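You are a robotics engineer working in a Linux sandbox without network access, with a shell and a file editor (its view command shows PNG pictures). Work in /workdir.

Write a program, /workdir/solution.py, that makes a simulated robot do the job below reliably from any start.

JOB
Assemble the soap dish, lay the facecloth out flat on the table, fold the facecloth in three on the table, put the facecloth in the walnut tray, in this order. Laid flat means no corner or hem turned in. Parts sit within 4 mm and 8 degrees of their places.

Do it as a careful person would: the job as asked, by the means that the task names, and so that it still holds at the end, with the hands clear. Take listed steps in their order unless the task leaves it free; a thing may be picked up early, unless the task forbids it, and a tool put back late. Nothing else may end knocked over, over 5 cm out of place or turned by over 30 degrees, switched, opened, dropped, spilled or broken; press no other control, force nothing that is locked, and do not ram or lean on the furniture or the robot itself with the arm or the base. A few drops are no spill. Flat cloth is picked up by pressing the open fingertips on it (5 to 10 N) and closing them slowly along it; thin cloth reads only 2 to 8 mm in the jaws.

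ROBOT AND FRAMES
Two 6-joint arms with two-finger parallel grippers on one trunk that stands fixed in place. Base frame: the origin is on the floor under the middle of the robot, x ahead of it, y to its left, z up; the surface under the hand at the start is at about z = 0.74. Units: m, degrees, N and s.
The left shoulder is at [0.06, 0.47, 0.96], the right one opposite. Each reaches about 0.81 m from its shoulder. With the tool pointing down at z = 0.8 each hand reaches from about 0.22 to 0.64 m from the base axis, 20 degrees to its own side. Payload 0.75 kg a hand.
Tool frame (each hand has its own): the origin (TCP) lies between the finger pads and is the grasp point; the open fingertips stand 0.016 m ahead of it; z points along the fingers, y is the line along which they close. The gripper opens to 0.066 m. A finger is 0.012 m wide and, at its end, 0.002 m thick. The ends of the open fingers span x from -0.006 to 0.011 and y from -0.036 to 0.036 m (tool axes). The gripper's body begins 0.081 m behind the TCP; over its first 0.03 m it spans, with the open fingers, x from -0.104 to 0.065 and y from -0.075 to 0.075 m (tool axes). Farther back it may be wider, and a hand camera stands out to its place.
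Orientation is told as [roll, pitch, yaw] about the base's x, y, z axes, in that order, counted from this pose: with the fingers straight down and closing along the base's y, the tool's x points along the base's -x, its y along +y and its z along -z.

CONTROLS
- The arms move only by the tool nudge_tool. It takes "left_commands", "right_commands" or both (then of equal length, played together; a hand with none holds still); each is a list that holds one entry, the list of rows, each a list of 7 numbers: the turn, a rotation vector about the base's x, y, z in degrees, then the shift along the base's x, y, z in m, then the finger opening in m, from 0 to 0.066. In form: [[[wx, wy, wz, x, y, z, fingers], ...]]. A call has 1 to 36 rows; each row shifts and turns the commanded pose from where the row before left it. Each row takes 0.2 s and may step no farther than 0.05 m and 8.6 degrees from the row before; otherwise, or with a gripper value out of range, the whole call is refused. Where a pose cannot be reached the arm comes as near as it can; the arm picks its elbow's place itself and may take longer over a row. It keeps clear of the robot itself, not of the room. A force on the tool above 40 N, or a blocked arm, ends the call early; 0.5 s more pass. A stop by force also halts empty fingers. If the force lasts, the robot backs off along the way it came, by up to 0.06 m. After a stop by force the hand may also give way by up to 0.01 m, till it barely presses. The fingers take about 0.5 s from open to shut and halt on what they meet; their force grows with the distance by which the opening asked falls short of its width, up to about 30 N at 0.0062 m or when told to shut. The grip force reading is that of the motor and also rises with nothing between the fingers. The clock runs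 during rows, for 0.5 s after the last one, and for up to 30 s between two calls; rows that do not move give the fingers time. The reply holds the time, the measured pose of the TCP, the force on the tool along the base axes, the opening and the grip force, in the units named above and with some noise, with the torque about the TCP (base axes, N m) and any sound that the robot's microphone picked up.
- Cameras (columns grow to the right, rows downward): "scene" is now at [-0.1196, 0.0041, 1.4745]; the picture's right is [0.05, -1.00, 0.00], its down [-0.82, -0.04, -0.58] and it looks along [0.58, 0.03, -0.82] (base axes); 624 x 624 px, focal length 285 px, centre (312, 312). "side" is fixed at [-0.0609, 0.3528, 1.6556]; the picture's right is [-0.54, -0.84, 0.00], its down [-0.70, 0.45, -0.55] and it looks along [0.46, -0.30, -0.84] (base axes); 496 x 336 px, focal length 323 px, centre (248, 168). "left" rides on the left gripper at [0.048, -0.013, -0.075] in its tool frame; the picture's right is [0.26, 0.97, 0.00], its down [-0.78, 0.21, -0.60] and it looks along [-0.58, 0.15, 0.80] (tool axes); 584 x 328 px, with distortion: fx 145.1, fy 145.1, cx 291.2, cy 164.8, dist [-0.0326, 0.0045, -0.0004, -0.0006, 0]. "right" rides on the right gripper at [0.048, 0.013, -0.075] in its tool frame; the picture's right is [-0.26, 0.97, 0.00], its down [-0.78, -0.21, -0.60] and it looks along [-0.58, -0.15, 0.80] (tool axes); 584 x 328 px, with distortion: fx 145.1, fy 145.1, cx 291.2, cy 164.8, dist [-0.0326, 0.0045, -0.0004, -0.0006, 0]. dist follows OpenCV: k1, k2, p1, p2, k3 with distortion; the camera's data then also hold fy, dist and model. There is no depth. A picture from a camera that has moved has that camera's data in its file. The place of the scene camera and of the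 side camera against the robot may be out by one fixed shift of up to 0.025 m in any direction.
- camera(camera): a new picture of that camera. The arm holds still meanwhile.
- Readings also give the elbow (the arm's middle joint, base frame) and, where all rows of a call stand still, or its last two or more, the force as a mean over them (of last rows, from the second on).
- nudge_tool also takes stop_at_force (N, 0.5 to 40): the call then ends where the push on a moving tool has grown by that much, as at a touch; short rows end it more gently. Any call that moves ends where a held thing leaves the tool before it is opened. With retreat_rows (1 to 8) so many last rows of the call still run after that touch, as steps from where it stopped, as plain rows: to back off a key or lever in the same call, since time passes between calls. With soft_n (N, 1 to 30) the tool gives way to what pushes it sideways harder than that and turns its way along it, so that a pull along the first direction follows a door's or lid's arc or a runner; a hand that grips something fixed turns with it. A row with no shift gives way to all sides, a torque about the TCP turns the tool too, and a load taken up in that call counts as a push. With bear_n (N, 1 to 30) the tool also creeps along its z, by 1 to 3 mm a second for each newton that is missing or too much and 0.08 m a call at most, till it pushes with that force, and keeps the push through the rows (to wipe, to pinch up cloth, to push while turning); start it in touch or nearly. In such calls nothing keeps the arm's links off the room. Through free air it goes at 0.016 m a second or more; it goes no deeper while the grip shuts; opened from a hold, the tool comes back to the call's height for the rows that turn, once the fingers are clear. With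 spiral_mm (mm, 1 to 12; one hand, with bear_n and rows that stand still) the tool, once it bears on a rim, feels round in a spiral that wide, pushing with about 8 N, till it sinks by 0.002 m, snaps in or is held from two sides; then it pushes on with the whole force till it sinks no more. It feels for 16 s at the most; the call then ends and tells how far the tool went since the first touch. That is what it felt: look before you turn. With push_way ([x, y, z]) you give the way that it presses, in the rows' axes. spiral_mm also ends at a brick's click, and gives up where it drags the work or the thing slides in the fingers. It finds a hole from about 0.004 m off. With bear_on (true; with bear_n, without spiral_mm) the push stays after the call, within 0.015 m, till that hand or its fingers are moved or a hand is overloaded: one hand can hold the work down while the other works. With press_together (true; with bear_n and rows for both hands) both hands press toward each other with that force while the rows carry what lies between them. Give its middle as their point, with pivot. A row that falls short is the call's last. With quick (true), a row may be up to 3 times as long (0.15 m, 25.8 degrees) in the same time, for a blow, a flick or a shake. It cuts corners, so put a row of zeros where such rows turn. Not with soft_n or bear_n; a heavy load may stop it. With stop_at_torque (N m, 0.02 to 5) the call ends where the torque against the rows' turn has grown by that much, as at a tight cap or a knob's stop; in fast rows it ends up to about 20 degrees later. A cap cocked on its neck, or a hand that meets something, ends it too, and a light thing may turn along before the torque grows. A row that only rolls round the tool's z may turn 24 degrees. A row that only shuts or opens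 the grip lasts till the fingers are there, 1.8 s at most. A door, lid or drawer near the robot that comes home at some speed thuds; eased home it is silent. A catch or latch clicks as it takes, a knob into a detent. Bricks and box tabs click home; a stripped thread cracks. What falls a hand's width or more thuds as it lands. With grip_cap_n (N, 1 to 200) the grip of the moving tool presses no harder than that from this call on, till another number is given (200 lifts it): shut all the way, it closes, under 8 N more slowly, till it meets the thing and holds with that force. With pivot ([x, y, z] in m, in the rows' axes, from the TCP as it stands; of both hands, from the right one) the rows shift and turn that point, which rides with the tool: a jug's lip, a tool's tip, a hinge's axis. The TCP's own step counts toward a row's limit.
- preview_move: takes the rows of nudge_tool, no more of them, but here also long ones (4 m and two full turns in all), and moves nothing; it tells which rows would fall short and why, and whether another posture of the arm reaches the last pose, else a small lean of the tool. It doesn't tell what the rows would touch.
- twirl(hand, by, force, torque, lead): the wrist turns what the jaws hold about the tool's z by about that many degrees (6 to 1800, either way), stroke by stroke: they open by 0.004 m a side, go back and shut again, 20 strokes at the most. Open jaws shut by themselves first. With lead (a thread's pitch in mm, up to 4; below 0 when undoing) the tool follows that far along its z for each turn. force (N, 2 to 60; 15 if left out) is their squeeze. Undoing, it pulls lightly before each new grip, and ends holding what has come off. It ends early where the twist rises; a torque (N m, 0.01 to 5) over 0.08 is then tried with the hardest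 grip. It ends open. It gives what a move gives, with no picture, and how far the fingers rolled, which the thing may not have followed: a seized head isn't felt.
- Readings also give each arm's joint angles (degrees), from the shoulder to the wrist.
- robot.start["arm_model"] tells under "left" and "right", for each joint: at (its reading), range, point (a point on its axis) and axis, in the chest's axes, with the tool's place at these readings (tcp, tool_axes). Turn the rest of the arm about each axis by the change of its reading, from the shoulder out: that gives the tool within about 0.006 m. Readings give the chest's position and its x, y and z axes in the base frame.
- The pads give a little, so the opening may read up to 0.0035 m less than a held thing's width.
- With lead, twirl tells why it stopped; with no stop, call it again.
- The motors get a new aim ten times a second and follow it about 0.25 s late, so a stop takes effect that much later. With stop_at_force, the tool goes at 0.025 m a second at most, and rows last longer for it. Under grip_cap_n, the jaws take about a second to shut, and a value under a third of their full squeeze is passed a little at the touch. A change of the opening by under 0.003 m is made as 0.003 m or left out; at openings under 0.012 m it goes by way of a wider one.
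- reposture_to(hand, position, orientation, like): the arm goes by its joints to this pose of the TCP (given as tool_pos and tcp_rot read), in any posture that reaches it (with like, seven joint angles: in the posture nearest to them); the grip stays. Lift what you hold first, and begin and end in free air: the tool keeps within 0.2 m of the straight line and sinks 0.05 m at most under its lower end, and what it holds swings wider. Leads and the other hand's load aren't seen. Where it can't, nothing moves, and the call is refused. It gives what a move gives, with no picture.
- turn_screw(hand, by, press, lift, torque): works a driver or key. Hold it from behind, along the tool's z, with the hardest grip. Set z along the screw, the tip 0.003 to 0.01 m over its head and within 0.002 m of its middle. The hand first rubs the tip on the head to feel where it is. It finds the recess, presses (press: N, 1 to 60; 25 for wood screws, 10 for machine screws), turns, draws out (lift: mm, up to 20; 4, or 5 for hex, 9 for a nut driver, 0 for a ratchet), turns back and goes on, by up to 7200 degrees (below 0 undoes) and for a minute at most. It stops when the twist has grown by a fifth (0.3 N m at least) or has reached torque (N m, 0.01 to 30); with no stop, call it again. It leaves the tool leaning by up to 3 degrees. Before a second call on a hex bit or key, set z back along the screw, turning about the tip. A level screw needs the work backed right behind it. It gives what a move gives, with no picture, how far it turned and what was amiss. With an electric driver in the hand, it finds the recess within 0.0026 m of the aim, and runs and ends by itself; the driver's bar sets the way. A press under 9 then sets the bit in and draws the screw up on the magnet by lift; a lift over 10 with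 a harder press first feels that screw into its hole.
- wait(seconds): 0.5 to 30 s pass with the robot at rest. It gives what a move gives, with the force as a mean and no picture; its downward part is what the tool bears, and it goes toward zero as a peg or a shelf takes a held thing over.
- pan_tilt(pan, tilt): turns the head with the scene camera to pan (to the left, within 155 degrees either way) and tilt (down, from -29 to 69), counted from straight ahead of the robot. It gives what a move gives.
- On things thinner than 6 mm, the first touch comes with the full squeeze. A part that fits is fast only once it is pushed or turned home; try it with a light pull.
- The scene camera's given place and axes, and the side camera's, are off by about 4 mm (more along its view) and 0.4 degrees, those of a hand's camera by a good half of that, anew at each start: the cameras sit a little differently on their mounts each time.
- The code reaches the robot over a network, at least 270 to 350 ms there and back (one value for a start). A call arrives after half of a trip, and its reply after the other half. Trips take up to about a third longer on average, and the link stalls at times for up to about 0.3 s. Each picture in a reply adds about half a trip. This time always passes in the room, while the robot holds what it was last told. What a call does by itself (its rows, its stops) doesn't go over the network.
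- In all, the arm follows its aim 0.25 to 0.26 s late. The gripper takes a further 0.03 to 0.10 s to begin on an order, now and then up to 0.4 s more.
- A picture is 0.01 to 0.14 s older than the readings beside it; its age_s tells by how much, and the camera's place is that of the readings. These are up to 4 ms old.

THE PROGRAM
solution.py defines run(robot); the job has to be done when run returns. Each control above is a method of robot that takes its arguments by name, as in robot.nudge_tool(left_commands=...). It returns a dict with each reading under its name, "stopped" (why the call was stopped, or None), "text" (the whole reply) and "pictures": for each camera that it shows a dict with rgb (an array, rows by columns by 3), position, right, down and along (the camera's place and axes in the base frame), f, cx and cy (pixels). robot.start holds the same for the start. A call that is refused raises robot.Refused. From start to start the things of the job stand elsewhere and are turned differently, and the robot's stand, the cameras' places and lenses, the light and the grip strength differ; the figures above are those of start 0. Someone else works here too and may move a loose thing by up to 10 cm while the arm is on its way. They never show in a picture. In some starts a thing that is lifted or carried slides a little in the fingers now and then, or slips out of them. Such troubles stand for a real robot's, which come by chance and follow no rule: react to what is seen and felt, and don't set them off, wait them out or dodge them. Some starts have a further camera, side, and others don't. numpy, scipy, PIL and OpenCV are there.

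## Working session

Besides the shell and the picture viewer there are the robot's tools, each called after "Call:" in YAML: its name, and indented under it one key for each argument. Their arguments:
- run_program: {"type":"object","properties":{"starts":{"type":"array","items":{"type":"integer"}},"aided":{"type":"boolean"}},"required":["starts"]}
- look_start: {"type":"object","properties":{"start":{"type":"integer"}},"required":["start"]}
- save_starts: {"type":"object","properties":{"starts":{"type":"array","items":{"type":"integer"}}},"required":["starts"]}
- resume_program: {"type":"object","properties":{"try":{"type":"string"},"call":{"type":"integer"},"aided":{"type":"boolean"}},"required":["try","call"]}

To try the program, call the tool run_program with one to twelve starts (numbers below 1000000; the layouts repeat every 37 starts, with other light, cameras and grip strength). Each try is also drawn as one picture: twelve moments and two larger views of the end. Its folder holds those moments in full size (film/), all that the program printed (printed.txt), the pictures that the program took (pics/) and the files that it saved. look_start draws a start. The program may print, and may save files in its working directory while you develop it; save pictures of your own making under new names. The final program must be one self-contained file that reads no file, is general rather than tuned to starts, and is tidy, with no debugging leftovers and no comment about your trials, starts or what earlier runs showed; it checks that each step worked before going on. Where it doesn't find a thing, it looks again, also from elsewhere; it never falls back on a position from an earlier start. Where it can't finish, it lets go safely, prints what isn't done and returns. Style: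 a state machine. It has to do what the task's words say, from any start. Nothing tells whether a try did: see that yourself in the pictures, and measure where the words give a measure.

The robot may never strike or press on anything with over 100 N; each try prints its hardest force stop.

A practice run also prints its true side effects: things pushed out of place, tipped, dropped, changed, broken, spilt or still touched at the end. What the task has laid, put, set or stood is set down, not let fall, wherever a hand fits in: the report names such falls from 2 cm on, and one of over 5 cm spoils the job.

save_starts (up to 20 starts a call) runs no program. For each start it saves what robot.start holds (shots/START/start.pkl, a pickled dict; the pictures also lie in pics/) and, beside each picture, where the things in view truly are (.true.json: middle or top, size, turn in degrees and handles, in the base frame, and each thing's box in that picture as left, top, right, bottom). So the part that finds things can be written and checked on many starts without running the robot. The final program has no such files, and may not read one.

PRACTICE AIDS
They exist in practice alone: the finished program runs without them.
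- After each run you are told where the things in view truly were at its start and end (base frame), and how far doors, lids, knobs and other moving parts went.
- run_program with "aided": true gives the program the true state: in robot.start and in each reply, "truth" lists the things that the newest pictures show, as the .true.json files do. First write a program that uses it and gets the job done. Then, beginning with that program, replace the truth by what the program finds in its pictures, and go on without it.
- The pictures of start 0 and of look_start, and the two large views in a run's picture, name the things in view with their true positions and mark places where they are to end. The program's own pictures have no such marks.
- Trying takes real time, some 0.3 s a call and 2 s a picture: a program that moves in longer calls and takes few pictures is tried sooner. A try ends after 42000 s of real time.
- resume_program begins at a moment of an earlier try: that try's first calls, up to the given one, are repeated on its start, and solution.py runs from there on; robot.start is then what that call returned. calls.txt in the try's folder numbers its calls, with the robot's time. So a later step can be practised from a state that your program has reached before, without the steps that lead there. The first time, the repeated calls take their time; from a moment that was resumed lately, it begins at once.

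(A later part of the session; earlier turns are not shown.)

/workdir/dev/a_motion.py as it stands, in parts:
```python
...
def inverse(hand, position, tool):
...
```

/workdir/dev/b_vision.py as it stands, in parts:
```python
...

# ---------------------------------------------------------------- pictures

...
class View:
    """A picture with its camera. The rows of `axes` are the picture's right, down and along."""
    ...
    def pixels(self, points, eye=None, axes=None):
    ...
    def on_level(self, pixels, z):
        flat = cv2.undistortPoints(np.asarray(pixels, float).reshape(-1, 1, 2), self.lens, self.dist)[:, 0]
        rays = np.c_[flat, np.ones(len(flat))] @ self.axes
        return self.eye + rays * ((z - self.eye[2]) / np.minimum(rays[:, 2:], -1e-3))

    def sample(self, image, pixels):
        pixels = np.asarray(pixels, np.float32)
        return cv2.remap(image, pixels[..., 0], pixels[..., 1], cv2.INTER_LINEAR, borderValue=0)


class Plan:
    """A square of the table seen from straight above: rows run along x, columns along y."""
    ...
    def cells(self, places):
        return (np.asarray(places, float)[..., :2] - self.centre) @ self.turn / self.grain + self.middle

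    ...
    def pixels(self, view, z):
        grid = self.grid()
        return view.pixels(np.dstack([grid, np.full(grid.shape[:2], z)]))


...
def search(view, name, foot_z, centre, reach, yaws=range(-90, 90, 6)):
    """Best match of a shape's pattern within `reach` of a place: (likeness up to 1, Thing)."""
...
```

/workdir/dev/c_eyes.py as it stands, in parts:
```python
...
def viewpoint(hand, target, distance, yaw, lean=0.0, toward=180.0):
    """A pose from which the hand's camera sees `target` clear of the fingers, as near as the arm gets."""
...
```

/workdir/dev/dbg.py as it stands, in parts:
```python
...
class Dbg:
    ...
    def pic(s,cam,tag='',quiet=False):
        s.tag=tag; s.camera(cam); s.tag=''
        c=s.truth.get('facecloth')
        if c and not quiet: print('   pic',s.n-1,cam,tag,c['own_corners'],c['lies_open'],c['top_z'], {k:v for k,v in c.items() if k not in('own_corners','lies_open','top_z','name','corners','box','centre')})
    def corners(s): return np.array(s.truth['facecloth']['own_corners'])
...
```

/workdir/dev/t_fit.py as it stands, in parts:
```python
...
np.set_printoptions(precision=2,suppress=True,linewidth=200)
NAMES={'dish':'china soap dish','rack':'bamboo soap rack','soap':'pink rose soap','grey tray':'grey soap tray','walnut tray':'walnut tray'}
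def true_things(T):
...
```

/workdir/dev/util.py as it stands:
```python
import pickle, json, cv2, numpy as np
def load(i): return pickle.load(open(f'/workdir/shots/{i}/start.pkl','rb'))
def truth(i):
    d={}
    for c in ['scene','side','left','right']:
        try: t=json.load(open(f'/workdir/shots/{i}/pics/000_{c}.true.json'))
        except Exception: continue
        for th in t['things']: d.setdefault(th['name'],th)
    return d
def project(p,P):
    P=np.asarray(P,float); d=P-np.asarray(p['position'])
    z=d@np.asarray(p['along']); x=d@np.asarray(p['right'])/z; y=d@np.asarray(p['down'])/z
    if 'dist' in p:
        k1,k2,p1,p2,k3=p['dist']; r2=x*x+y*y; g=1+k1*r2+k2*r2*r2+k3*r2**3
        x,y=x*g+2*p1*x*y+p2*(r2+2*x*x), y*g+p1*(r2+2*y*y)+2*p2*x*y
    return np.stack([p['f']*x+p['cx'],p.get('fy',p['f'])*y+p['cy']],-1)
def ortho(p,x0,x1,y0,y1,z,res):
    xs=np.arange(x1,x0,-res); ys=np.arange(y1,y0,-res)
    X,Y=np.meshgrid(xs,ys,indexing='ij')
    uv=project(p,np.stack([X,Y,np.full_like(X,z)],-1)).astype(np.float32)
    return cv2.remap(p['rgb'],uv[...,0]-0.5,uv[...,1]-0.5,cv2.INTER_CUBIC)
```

View /workdir/view/s.png

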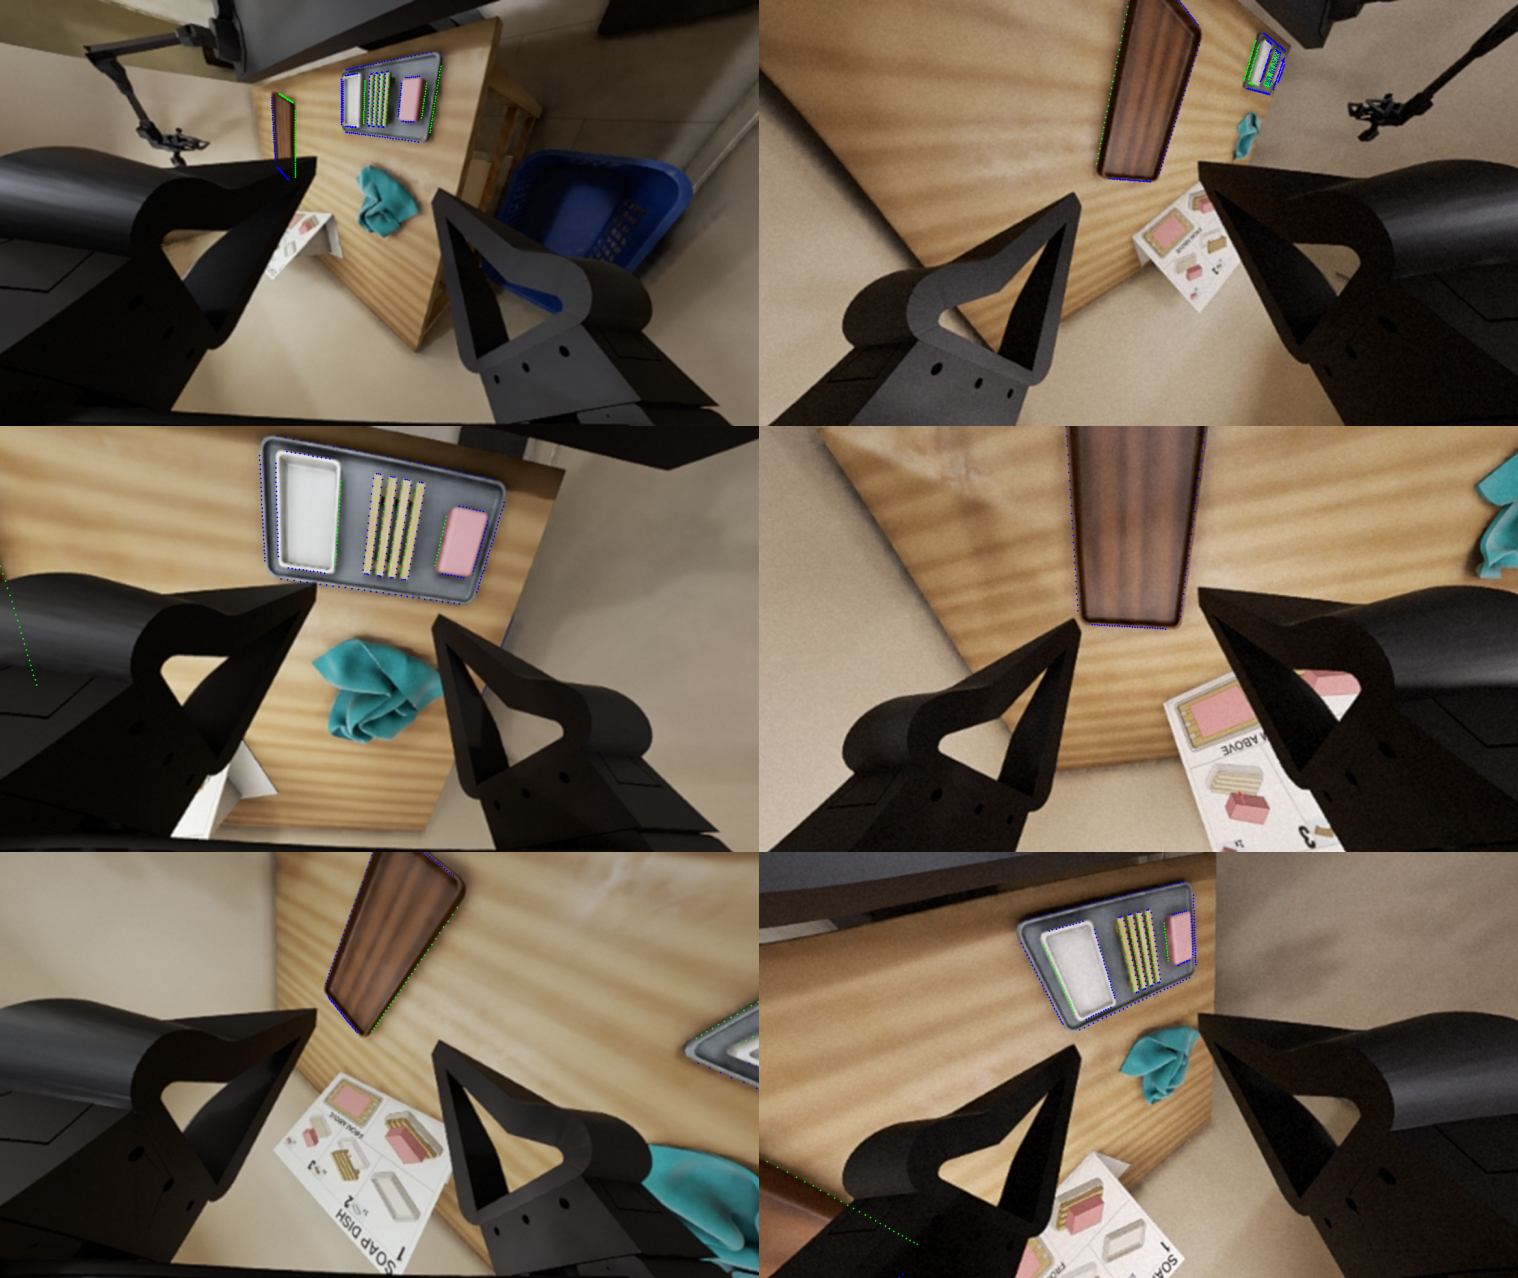

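```bash
cd /workdir/dev; python3 - <<'E'
from c_eyes import *
import pickle,glob
np.set_printoptions(precision=2,suppress=True,linewidth=200)
for s in (0,4,18,27):
    for f in sorted(glob.glob(f'/workdir/runs/012_start{s}/p00[02]*')):
        r=pickle.load(open(f,'rb'))['reading']; print(s,r['right_tool_pos'],r['right_tcp_rot'],r['right_joint angles'],r['right_force'],r['right_wrist_torque'],r['right_elbow'])
    w=at(pickle.load(open(f,'rb'))['truth']['walnut tray'].get('top') or pickle.load(open(f,'rb'))['truth']['walnut tray']['centre'],.75); p=viewpoint('right',w,0.48,20,42,110); print('   goal',p[0],inverse('right',*p))
E
python3 - <<'E'
import cv2,glob,numpy as np
fs=sorted(glob.glob('/workdir/runs/012_start4/film/*'));print(fs[:6])
E
```

```text
0 [0.2641, -0.688, 1.0603] [1.9, -0.2, -20.1] [-48.0, -11.0, 0.0, 102.1, 1.7, 89.6, -28.0] [-5.1, 7.2, -5.5] [-0.26, -0.17, -0.03] [0.061, -0.4709, 1.2658]
0 [0.4507, -0.5998, 1.0408] [42.6, -7.4, 16.1] [-32.9, 26.8, 0.0, 65.9, 34.5, 114.4, -45.0] [-13.2, 8.0, -4.5] [-0.21, -0.12, -0.2] [0.2181, -0.5719, 1.201]
   goal [ 0.45 -0.6   1.04] [-32.25  27.14  64.83  35.24 114.77 -44.87]
4 [0.2593, -0.6874, 1.0597] [1.6, 0.0, -19.9] [-48.4, -11.6, 0.0, 102.9, 1.4, 89.6, -28.6] [-6.9, 7.3, -6.8] [-0.25, -0.16, -0.01] [0.058, -0.4679, 1.2661]
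4 [0.3953, -0.6455, 1.0429] [34.3, -5.8, 8.8] [-40.7, 16.9, 0.0, 77.4, 26.9, 108.2, -48.0] [13.2, -8.6, 4.1] [0.24, 0.14, 0.13] [0.169, -0.564, 1.2299]
   goal [ 0.43 -0.63  1.05] [-38.3   25.93  66.6   34.15 115.32 -51.15]
18 [0.26, -0.6879, 1.0541] [1.1, -0.4, -19.8] [-48.2, -11.8, 0.0, 104.1, 1.1, 87.9, -28.5] [-5.9, 8.1, -4.2] [0.15, 0.25, -0.05] [0.0578, -0.4681, 1.2661]
18 [0.3131, -0.7556, 1.0679] [31.6, -22.5, 12.5] [-62.1, 19.0, 0.0, 70.8, 29.9, 114.9, -74.3] [-7.0, 11.7, -5.6] [-0.21, 0.0, -0.13] [0.1321, -0.6058, 1.224]
   goal [ 0.31 -0.75  1.07] [-61.6   18.41  71.32  29.89 114.76 -74.83]
27 [0.2612, -0.6884, 1.0608] [1.7, -0.4, -19.8] [-48.4, -11.5, 0.0, 102.5, 1.6, 89.5, -28.7] [-6.7, 6.8, -6.3] [-0.29, -0.18, -0.05] [0.0589, -0.4692, 1.2663]
27 [0.3539, -0.6847, 1.0559] [32.7, -11.8, 5.6] [-50.3, 12.7, 0.0, 81.0, 27.7, 107.3, -56.0] [-7.4, 12.7, -2.4] [0.11, -0.09, 0.06] [0.1389, -0.5651, 1.24]
   goal [ 0.38 -0.69  1.05] [-48.94  22.16  71.48  32.19 115.06 -62.6 ]
['/workdir/runs/012_start4/film/00_0s.png', '/workdir/runs/012_start4/film/01_5s.png', '/workdir/runs/012_start4/film/02_5s.png', '/workdir/runs/012_start4/film/03_11s.png', '/workdir/runs/012_start4/film/04_11s.png', '/workdir/runs/012_start4/film/05_20s.png']
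```

```bash
cd /workdir/dev; python3 - <<'E'
from util import *
ims=[]
for i in range(37):
    s=load(i); c=truth(i)['facecloth']; m=c['centre']; T=truth(i)
    p=s['pictures']['left']; 
    # use the scene camera, shifted so that the dish fits
    from b_vision import *
    v=View(s['pictures']['scene']); d=T['china soap dish']['centre']; t=search(v,'dish',.746,d,.05)[1]; v.eye[:2]-=t.foot[:2]-d[:2]
    pl=Plan(m,.17,.0016); im=v.sample(v.rgb,pl.pixels(v,.75)).astype(np.uint8)
    for k,q in enumerate(c['own_corners']):
        r,cc=pl.cells(v.on_level(v.pixels(q),.75))[0]; cv2.circle(im,(int(cc),int(r)),3,[(255,0,0),(255,255,0),(255,0,255),(0,0,255)][k],1)
    im=np.ascontiguousarray(im[::-1,::-1]); cv2.putText(im,str(i),(3,14),0,.5,(0,0,0),1); ims.append(im)
ims+=[ims[0]*0]*5
cv2.imwrite('/workdir/view/s.png',np.vstack([np.hstack(ims[i:i+7]) for i in range(0,42,7)])[:,:,::-1])
E
```

```text
(no output)
```

View /workdir/view/s.png

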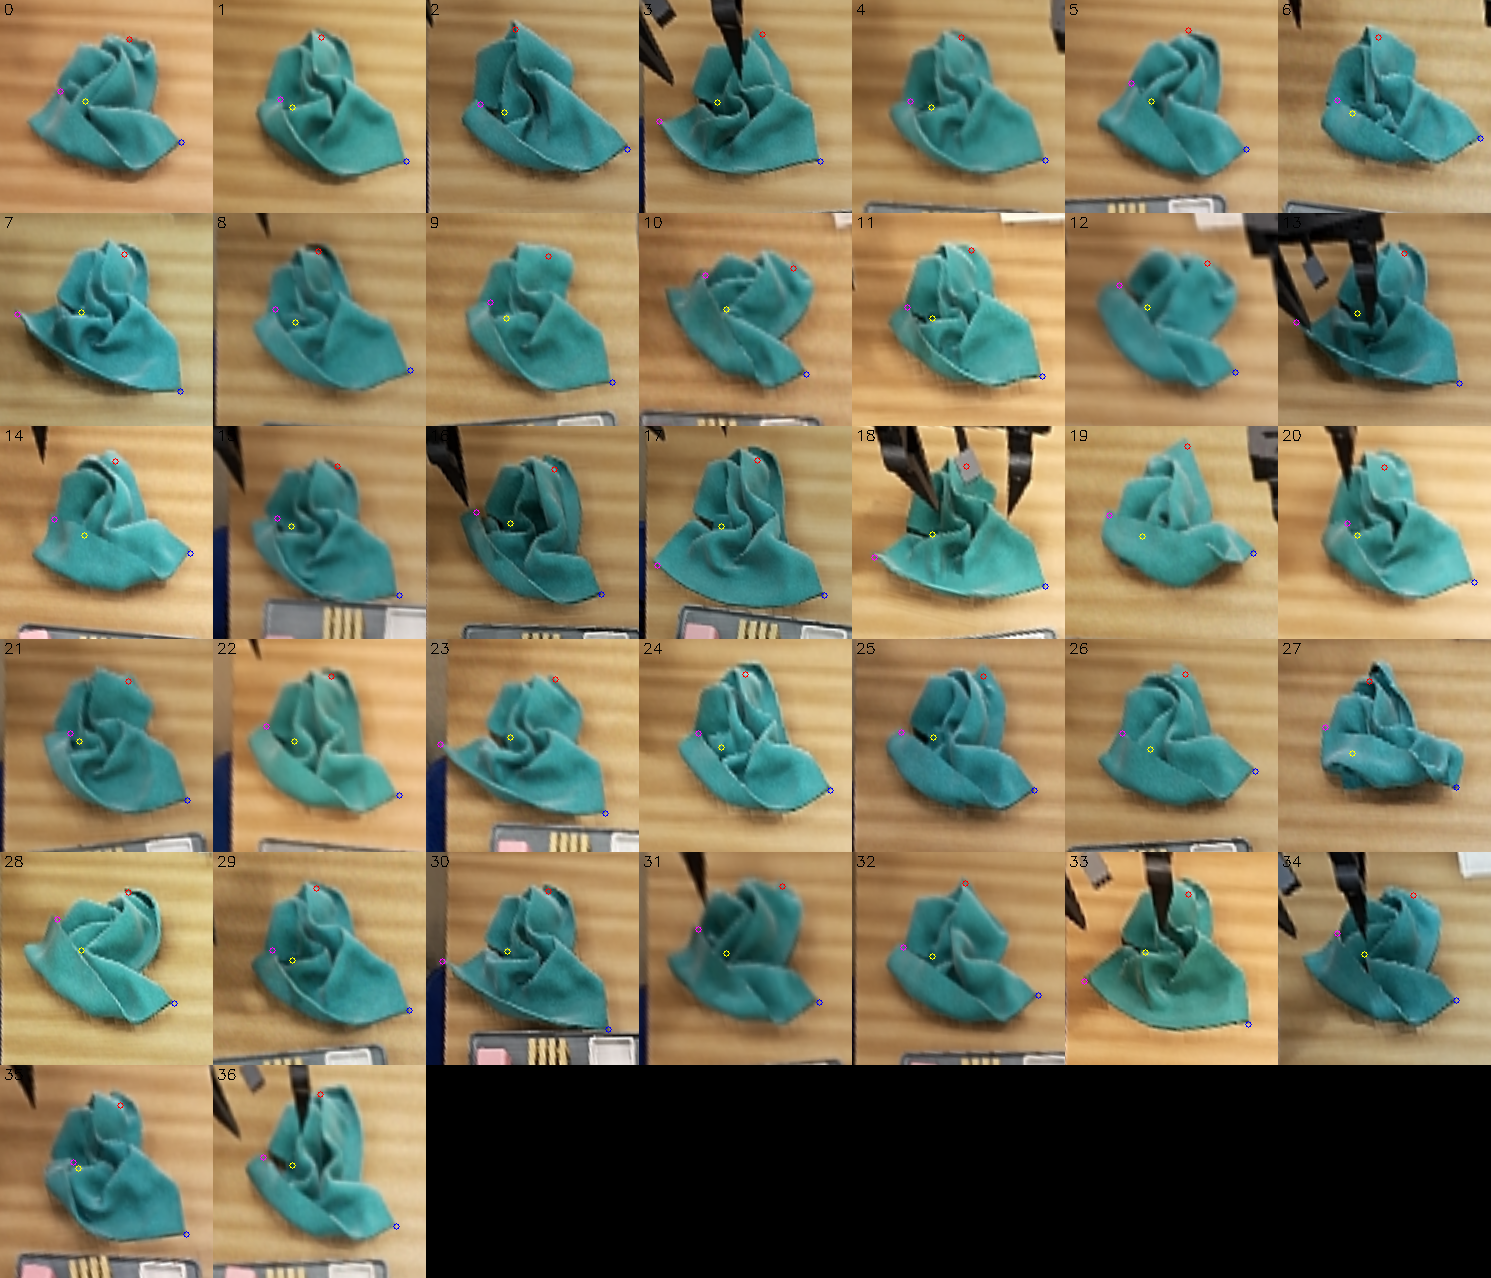

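```bash
cd /workdir; ls; ls dev; wc -l dev/*.py; cat dev/a_motion.py
```

```text
dev
pics
runs
shots
solution.py
start0
view
__pycache__
a_motion.py
b_vision.py
c_eyes.py
dbg.py
lib0.py
poses.pkl
sheet.py
summary.txt
t_cal.py
t_col.py
t_finger.py
t_finger2.py
t_fit.py
t_search.py
t_shape.py
t_x.py
util.py
x_tour.py
  220 dev/a_motion.py
  322 dev/b_vision.py
  117 dev/c_eyes.py
   25 dev/dbg.py
   86 dev/lib0.py
   20 dev/sheet.py
   28 dev/t_cal.py
   26 dev/t_col.py
   22 dev/t_finger.py
   45 dev/t_finger2.py
   48 dev/t_fit.py
   13 dev/t_search.py
   43 dev/t_shape.py
   10 dev/t_x.py
   21 dev/util.py
   14 dev/x_tour.py
 1060 total
import copy

import cv2
import numpy as np
from scipy import ndimage, optimize
from scipy.spatial.transform import Rotation

HANDS = ("left", "right")
UP = np.array([0.0, 0.0, 1.0])

# ---------------------------------------------------------------- the arms

SHOULDER = {"left": np.array([0.06, 0.47, 0.96]), "right": np.array([0.06, -0.47, 0.96])}
UPPER_ARM, UPPER_ARM_BEND, FOREARM, TOOL_LENGTH = 0.30585, 11.227, 0.3, 0.1997
FINGERTIP = 0.016
OPEN = 0.066
JOINT_GIVE = np.array([0.40, 0.45, 0.38, 2.5, 1.4, 2.5])                # degrees per N m
FRICTION_RISING = np.array([-0.25, -1.45, -1.4, -0.05, -0.25, -0.04])   # N m, refined on the way
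FRICTION_FALLING = np.array([0.2, 2.6, 1.85, 0.05, 0.25, 0.02])


def unit(v):
    v = np.asarray(v, float)
    return v / max(np.linalg.norm(v), 1e-12)


def heading(v):
    return float(np.degrees(np.arctan2(v[1], v[0])))


def way(degrees):
    return np.array([np.cos(np.radians(degrees)), np.sin(np.radians(degrees))])


def wrap(degrees, period=360.0):
    return (degrees + period / 2) % period - period / 2


def at(xy, z):
    return np.array([xy[0], xy[1], z], float)


def turn(vector):
    return Rotation.from_rotvec(vector, degrees=True).as_matrix()


def turn_between(start, end):
    return Rotation.from_matrix(end @ start.T).as_rotvec(degrees=True)


def rot_z(degrees):
    c, s = way(degrees)
    return np.array([[c, -s, 0], [s, c, 0], [0, 0, 1.0]])


def rot_y(degrees):
    c, s = way(degrees)
    return np.array([[c, 0, s], [0, 1.0, 0], [-s, 0, c]])


def pointing(yaw, lean=0.0, toward=0.0):
    """Tool axes with the fingers down, turned by yaw, their tips then leant toward a heading."""
    c, s = way(toward)
    return turn(lean * np.array([s, -c, 0.0])) @ rot_z(yaw) @ np.diag([-1.0, 1.0, -1.0])


def forward(hand, q):
    """TCP place, tool axes, and each joint's axis and a point on it."""
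    waist = rot_z(q[0])
    elbow = SHOULDER[hand] + UPPER_ARM * (waist @ rot_y(q[1] + UPPER_ARM_BEND))[:, 2]
    forearm = waist @ rot_y(q[1] + q[2])
    wrist = elbow + FOREARM * forearm[:, 2]
    rolled = forearm @ rot_z(q[3])
    tool = rolled @ rot_y(q[4]) @ rot_z(q[5])
    axes = np.array([UP, waist[:, 1], waist[:, 1], forearm[:, 2], rolled[:, 1], tool[:, 2]])
    points = np.array([SHOULDER[hand], SHOULDER[hand], elbow, wrist, wrist, wrist])
    return wrist + TOOL_LENGTH * tool[:, 2], tool, axes, points


def inverse(hand, position, tool):
    w = position - TOOL_LENGTH * tool[:, 2] - SHOULDER[hand]
    d = np.linalg.norm(w)
    slope = np.degrees(np.arctan2(np.hypot(w[0], w[1]), w[2]))
    above = np.degrees(np.arccos(np.clip((UPPER_ARM**2 + d * d - FOREARM**2) / (2 * UPPER_ARM * d), -1, 1)))
    below = np.degrees(np.arccos(np.clip((FOREARM**2 + d * d - UPPER_ARM**2) / (2 * FOREARM * d), -1, 1)))
    shoulder = slope - above - UPPER_ARM_BEND
    m = (rot_z(heading(w)) @ rot_y(slope + below)).T @ tool
    return np.array([heading(w), shoulder, slope + below - shoulder, heading(m[:2, 2]),
                     np.degrees(np.arccos(np.clip(m[2, 2], -1, 1))), heading([-m[2, 0], m[2, 1]])])


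def reachable(hand, position, tool):
    q = inverse(hand, position, tool)
    return -60 < q[1] < 60 and 42 < q[2] < 160 and abs(q[3]) < 120 and 15 < q[4] < 116 and abs(q[5]) < 165


def reaching(hand, position, yaw, lean=0):
    """The most upright tool axes with this yaw that the arm can hold at a place."""
    outward = heading(position - SHOULDER[hand])
    for degrees in range(lean, 85):
        tool = pointing(yaw, degrees, outward)
        if reachable(hand, position, tool):
            return tool
    return pointing(yaw, 60, outward)


class Arms:
    """Moves both hands along paths, leading each joint by what its friction holds back."""

    def __init__(self, robot):
        self.robot = robot
        self.reply = robot.start
        self.offsets = {h: np.zeros(6) for h in HANDS}
        self.jaw = {h: 0.0 if self.reply[h + "_gripper_force"] > 8 else min(self.width(h), OPEN) for h in HANDS}
        self.friction = {h: {1: FRICTION_RISING.copy(), -1: FRICTION_FALLING.copy()} for h in HANDS}

    def joints(self, hand):
        """The joint angles as the motors read them."""
        turned = Rotation.from_euler("xyz", self.reply[hand + "_tcp_rot"], degrees=True).as_matrix()
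        return inverse(hand, np.array(self.reply[hand + "_tool_pos"], float), turned @ pointing(0))

    def pose(self, hand):
        return forward(hand, self.joints(hand) + self.offsets[hand])[:2]

    def position(self, hand):
        return self.pose(hand)[0]

    def tool(self, hand):
        return self.pose(hand)[1]

    def width(self, hand):
        return float(self.reply[hand + "_grip_width"])

    def torques(self, hand):
        _, _, axes, points = forward(hand, self.joints(hand))
        arm = np.cross(axes[:3], points[3] - points[:3]) @ np.array(self.reply[hand + "_force"], float)
        return np.r_[arm, axes[3:] @ np.array(self.reply[hand + "_wrist_torque"], float)]

    def send(self, rows, **options):
        count = max(len(r) for r in rows.values())
        rows = {h: [[float(x) for x in row] for row in r] + [[0.0] * 6 + [float(r[-1][6])]] * (count - len(r))
                for h, r in rows.items()}
        for first in range(0, count, 36):
            part = {h: r[first:first + 36] for h, r in rows.items()}
            self.reply = self.robot.nudge_tool(**{h + "_commands": [r] for h, r in part.items()}, **options)
            self.jaw.update({h: r[-1][6] for h, r in part.items()})
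            if self.reply["stopped"] or "out of reach" in self.reply["text"]:
                return False
        return True

    def wait(self, seconds):
        self.reply = self.robot.wait(seconds=seconds)

    def follow(self, paths, step=0.025, twist=6.0, jaw=None, settle=False, free=True, **options):
        """paths: for each hand the same number of (position, tool axes), passed together."""
        poses = {h: [self.pose(h)] for h in paths}
        for goals in zip(*paths.values()):
            legs = {h: (poses[h][-1], p - poses[h][-1][0], turn_between(poses[h][-1][1], tool))
                    for h, (p, tool) in zip(paths, goals)}
            count = int(np.ceil(max(max(np.linalg.norm(shift) / step, np.linalg.norm(spin) / twist, 1e-6)
                                    for _, shift, spin in legs.values())))
            for h, ((p, tool), shift, spin) in legs.items():
                poses[h] += [(p + shift * k / count, turn(spin * k / count) @ tool) for k in range(1, count + 1)]
        rows, runs = {}, {}
        for h in paths:
            steps, runs[h] = self.lead(h, poses[h])
            rows[h] = steps
        rows = self.within_limits(rows)
        rows = {h: [list(s) + [self.jaw[h] if jaw is None else jaw] for s in r] for h, r in rows.items()}
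        done = self.send(rows, **options)
        if settle:
            self.wait(0.5)
        if done and free:
            for h in paths:
                torques = self.torques(h)
                for j in np.flatnonzero(np.abs(runs[h]) > (0.8 if settle else 3.0)):
                    known = self.friction[h][int(np.sign(runs[h][j]))]
                    known[j] += (0.8 if settle else 0.3) * np.clip(torques[j] - known[j], -0.6, 0.6)
        return done

    def lead(self, hand, poses):
        """Steps of the commanded pose that make the real one pass these poses; each joint's last run."""
        lag = -JOINT_GIVE * self.torques(hand)
        rising, falling = (-JOINT_GIVE * self.friction[hand][s] for s in (1, -1))
        q = inverse(hand, *poses[0]) - self.offsets[hand]
        position, tool = forward(hand, q + lag)[:2]
        steps, run = [], np.zeros(6)
        for pose in poses[1:]:
            change = wrap(inverse(hand, *pose) - self.offsets[hand] - q)
            q = q + change
            run = np.where(run * change > 0, run + change, change)
            lag = np.clip(lag, falling, rising)
            lag = lag + (np.where(change > 0, rising, falling) - lag) * np.minimum(np.abs(change) / 0.25, 1.0)
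            new_position, new_tool = forward(hand, q + lag)[:2]
            steps.append(np.r_[turn_between(tool, new_tool), new_position - position])
            position, tool = new_position, new_tool
        return steps, run

    @staticmethod
    def within_limits(rows):
        cut = {h: [] for h in rows}
        for steps in zip(*rows.values()):
            count = int(max(max(np.linalg.norm(s[:3]) / 8.4, np.linalg.norm(s[3:]) / 0.048) for s in steps)) + 1
            for h, s in zip(rows, steps):
                cut[h] += [s / count] * count
        return cut

    def go(self, goals, within=None, tries=3, **options):
        """Moves each hand to a (position, tool axes); with `within`, corrects till it is that near."""
        done = self.follow({h: [g] for h, g in goals.items()}, **options)
        for _ in range(tries if within and done else 0):
            off = {h: [g] for h, g in goals.items() if np.linalg.norm(self.position(h) - g[0]) > within}
            if not off:
                break
            self.follow(off)
        return done

    def jaws(self, hands, opening, rows=1, **options):
        return self.send({h: [[0.0] * 6 + [w] for w in np.linspace(self.jaw[h], opening, rows + 1)[1:]]
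                          for h in hands}, **options)
```

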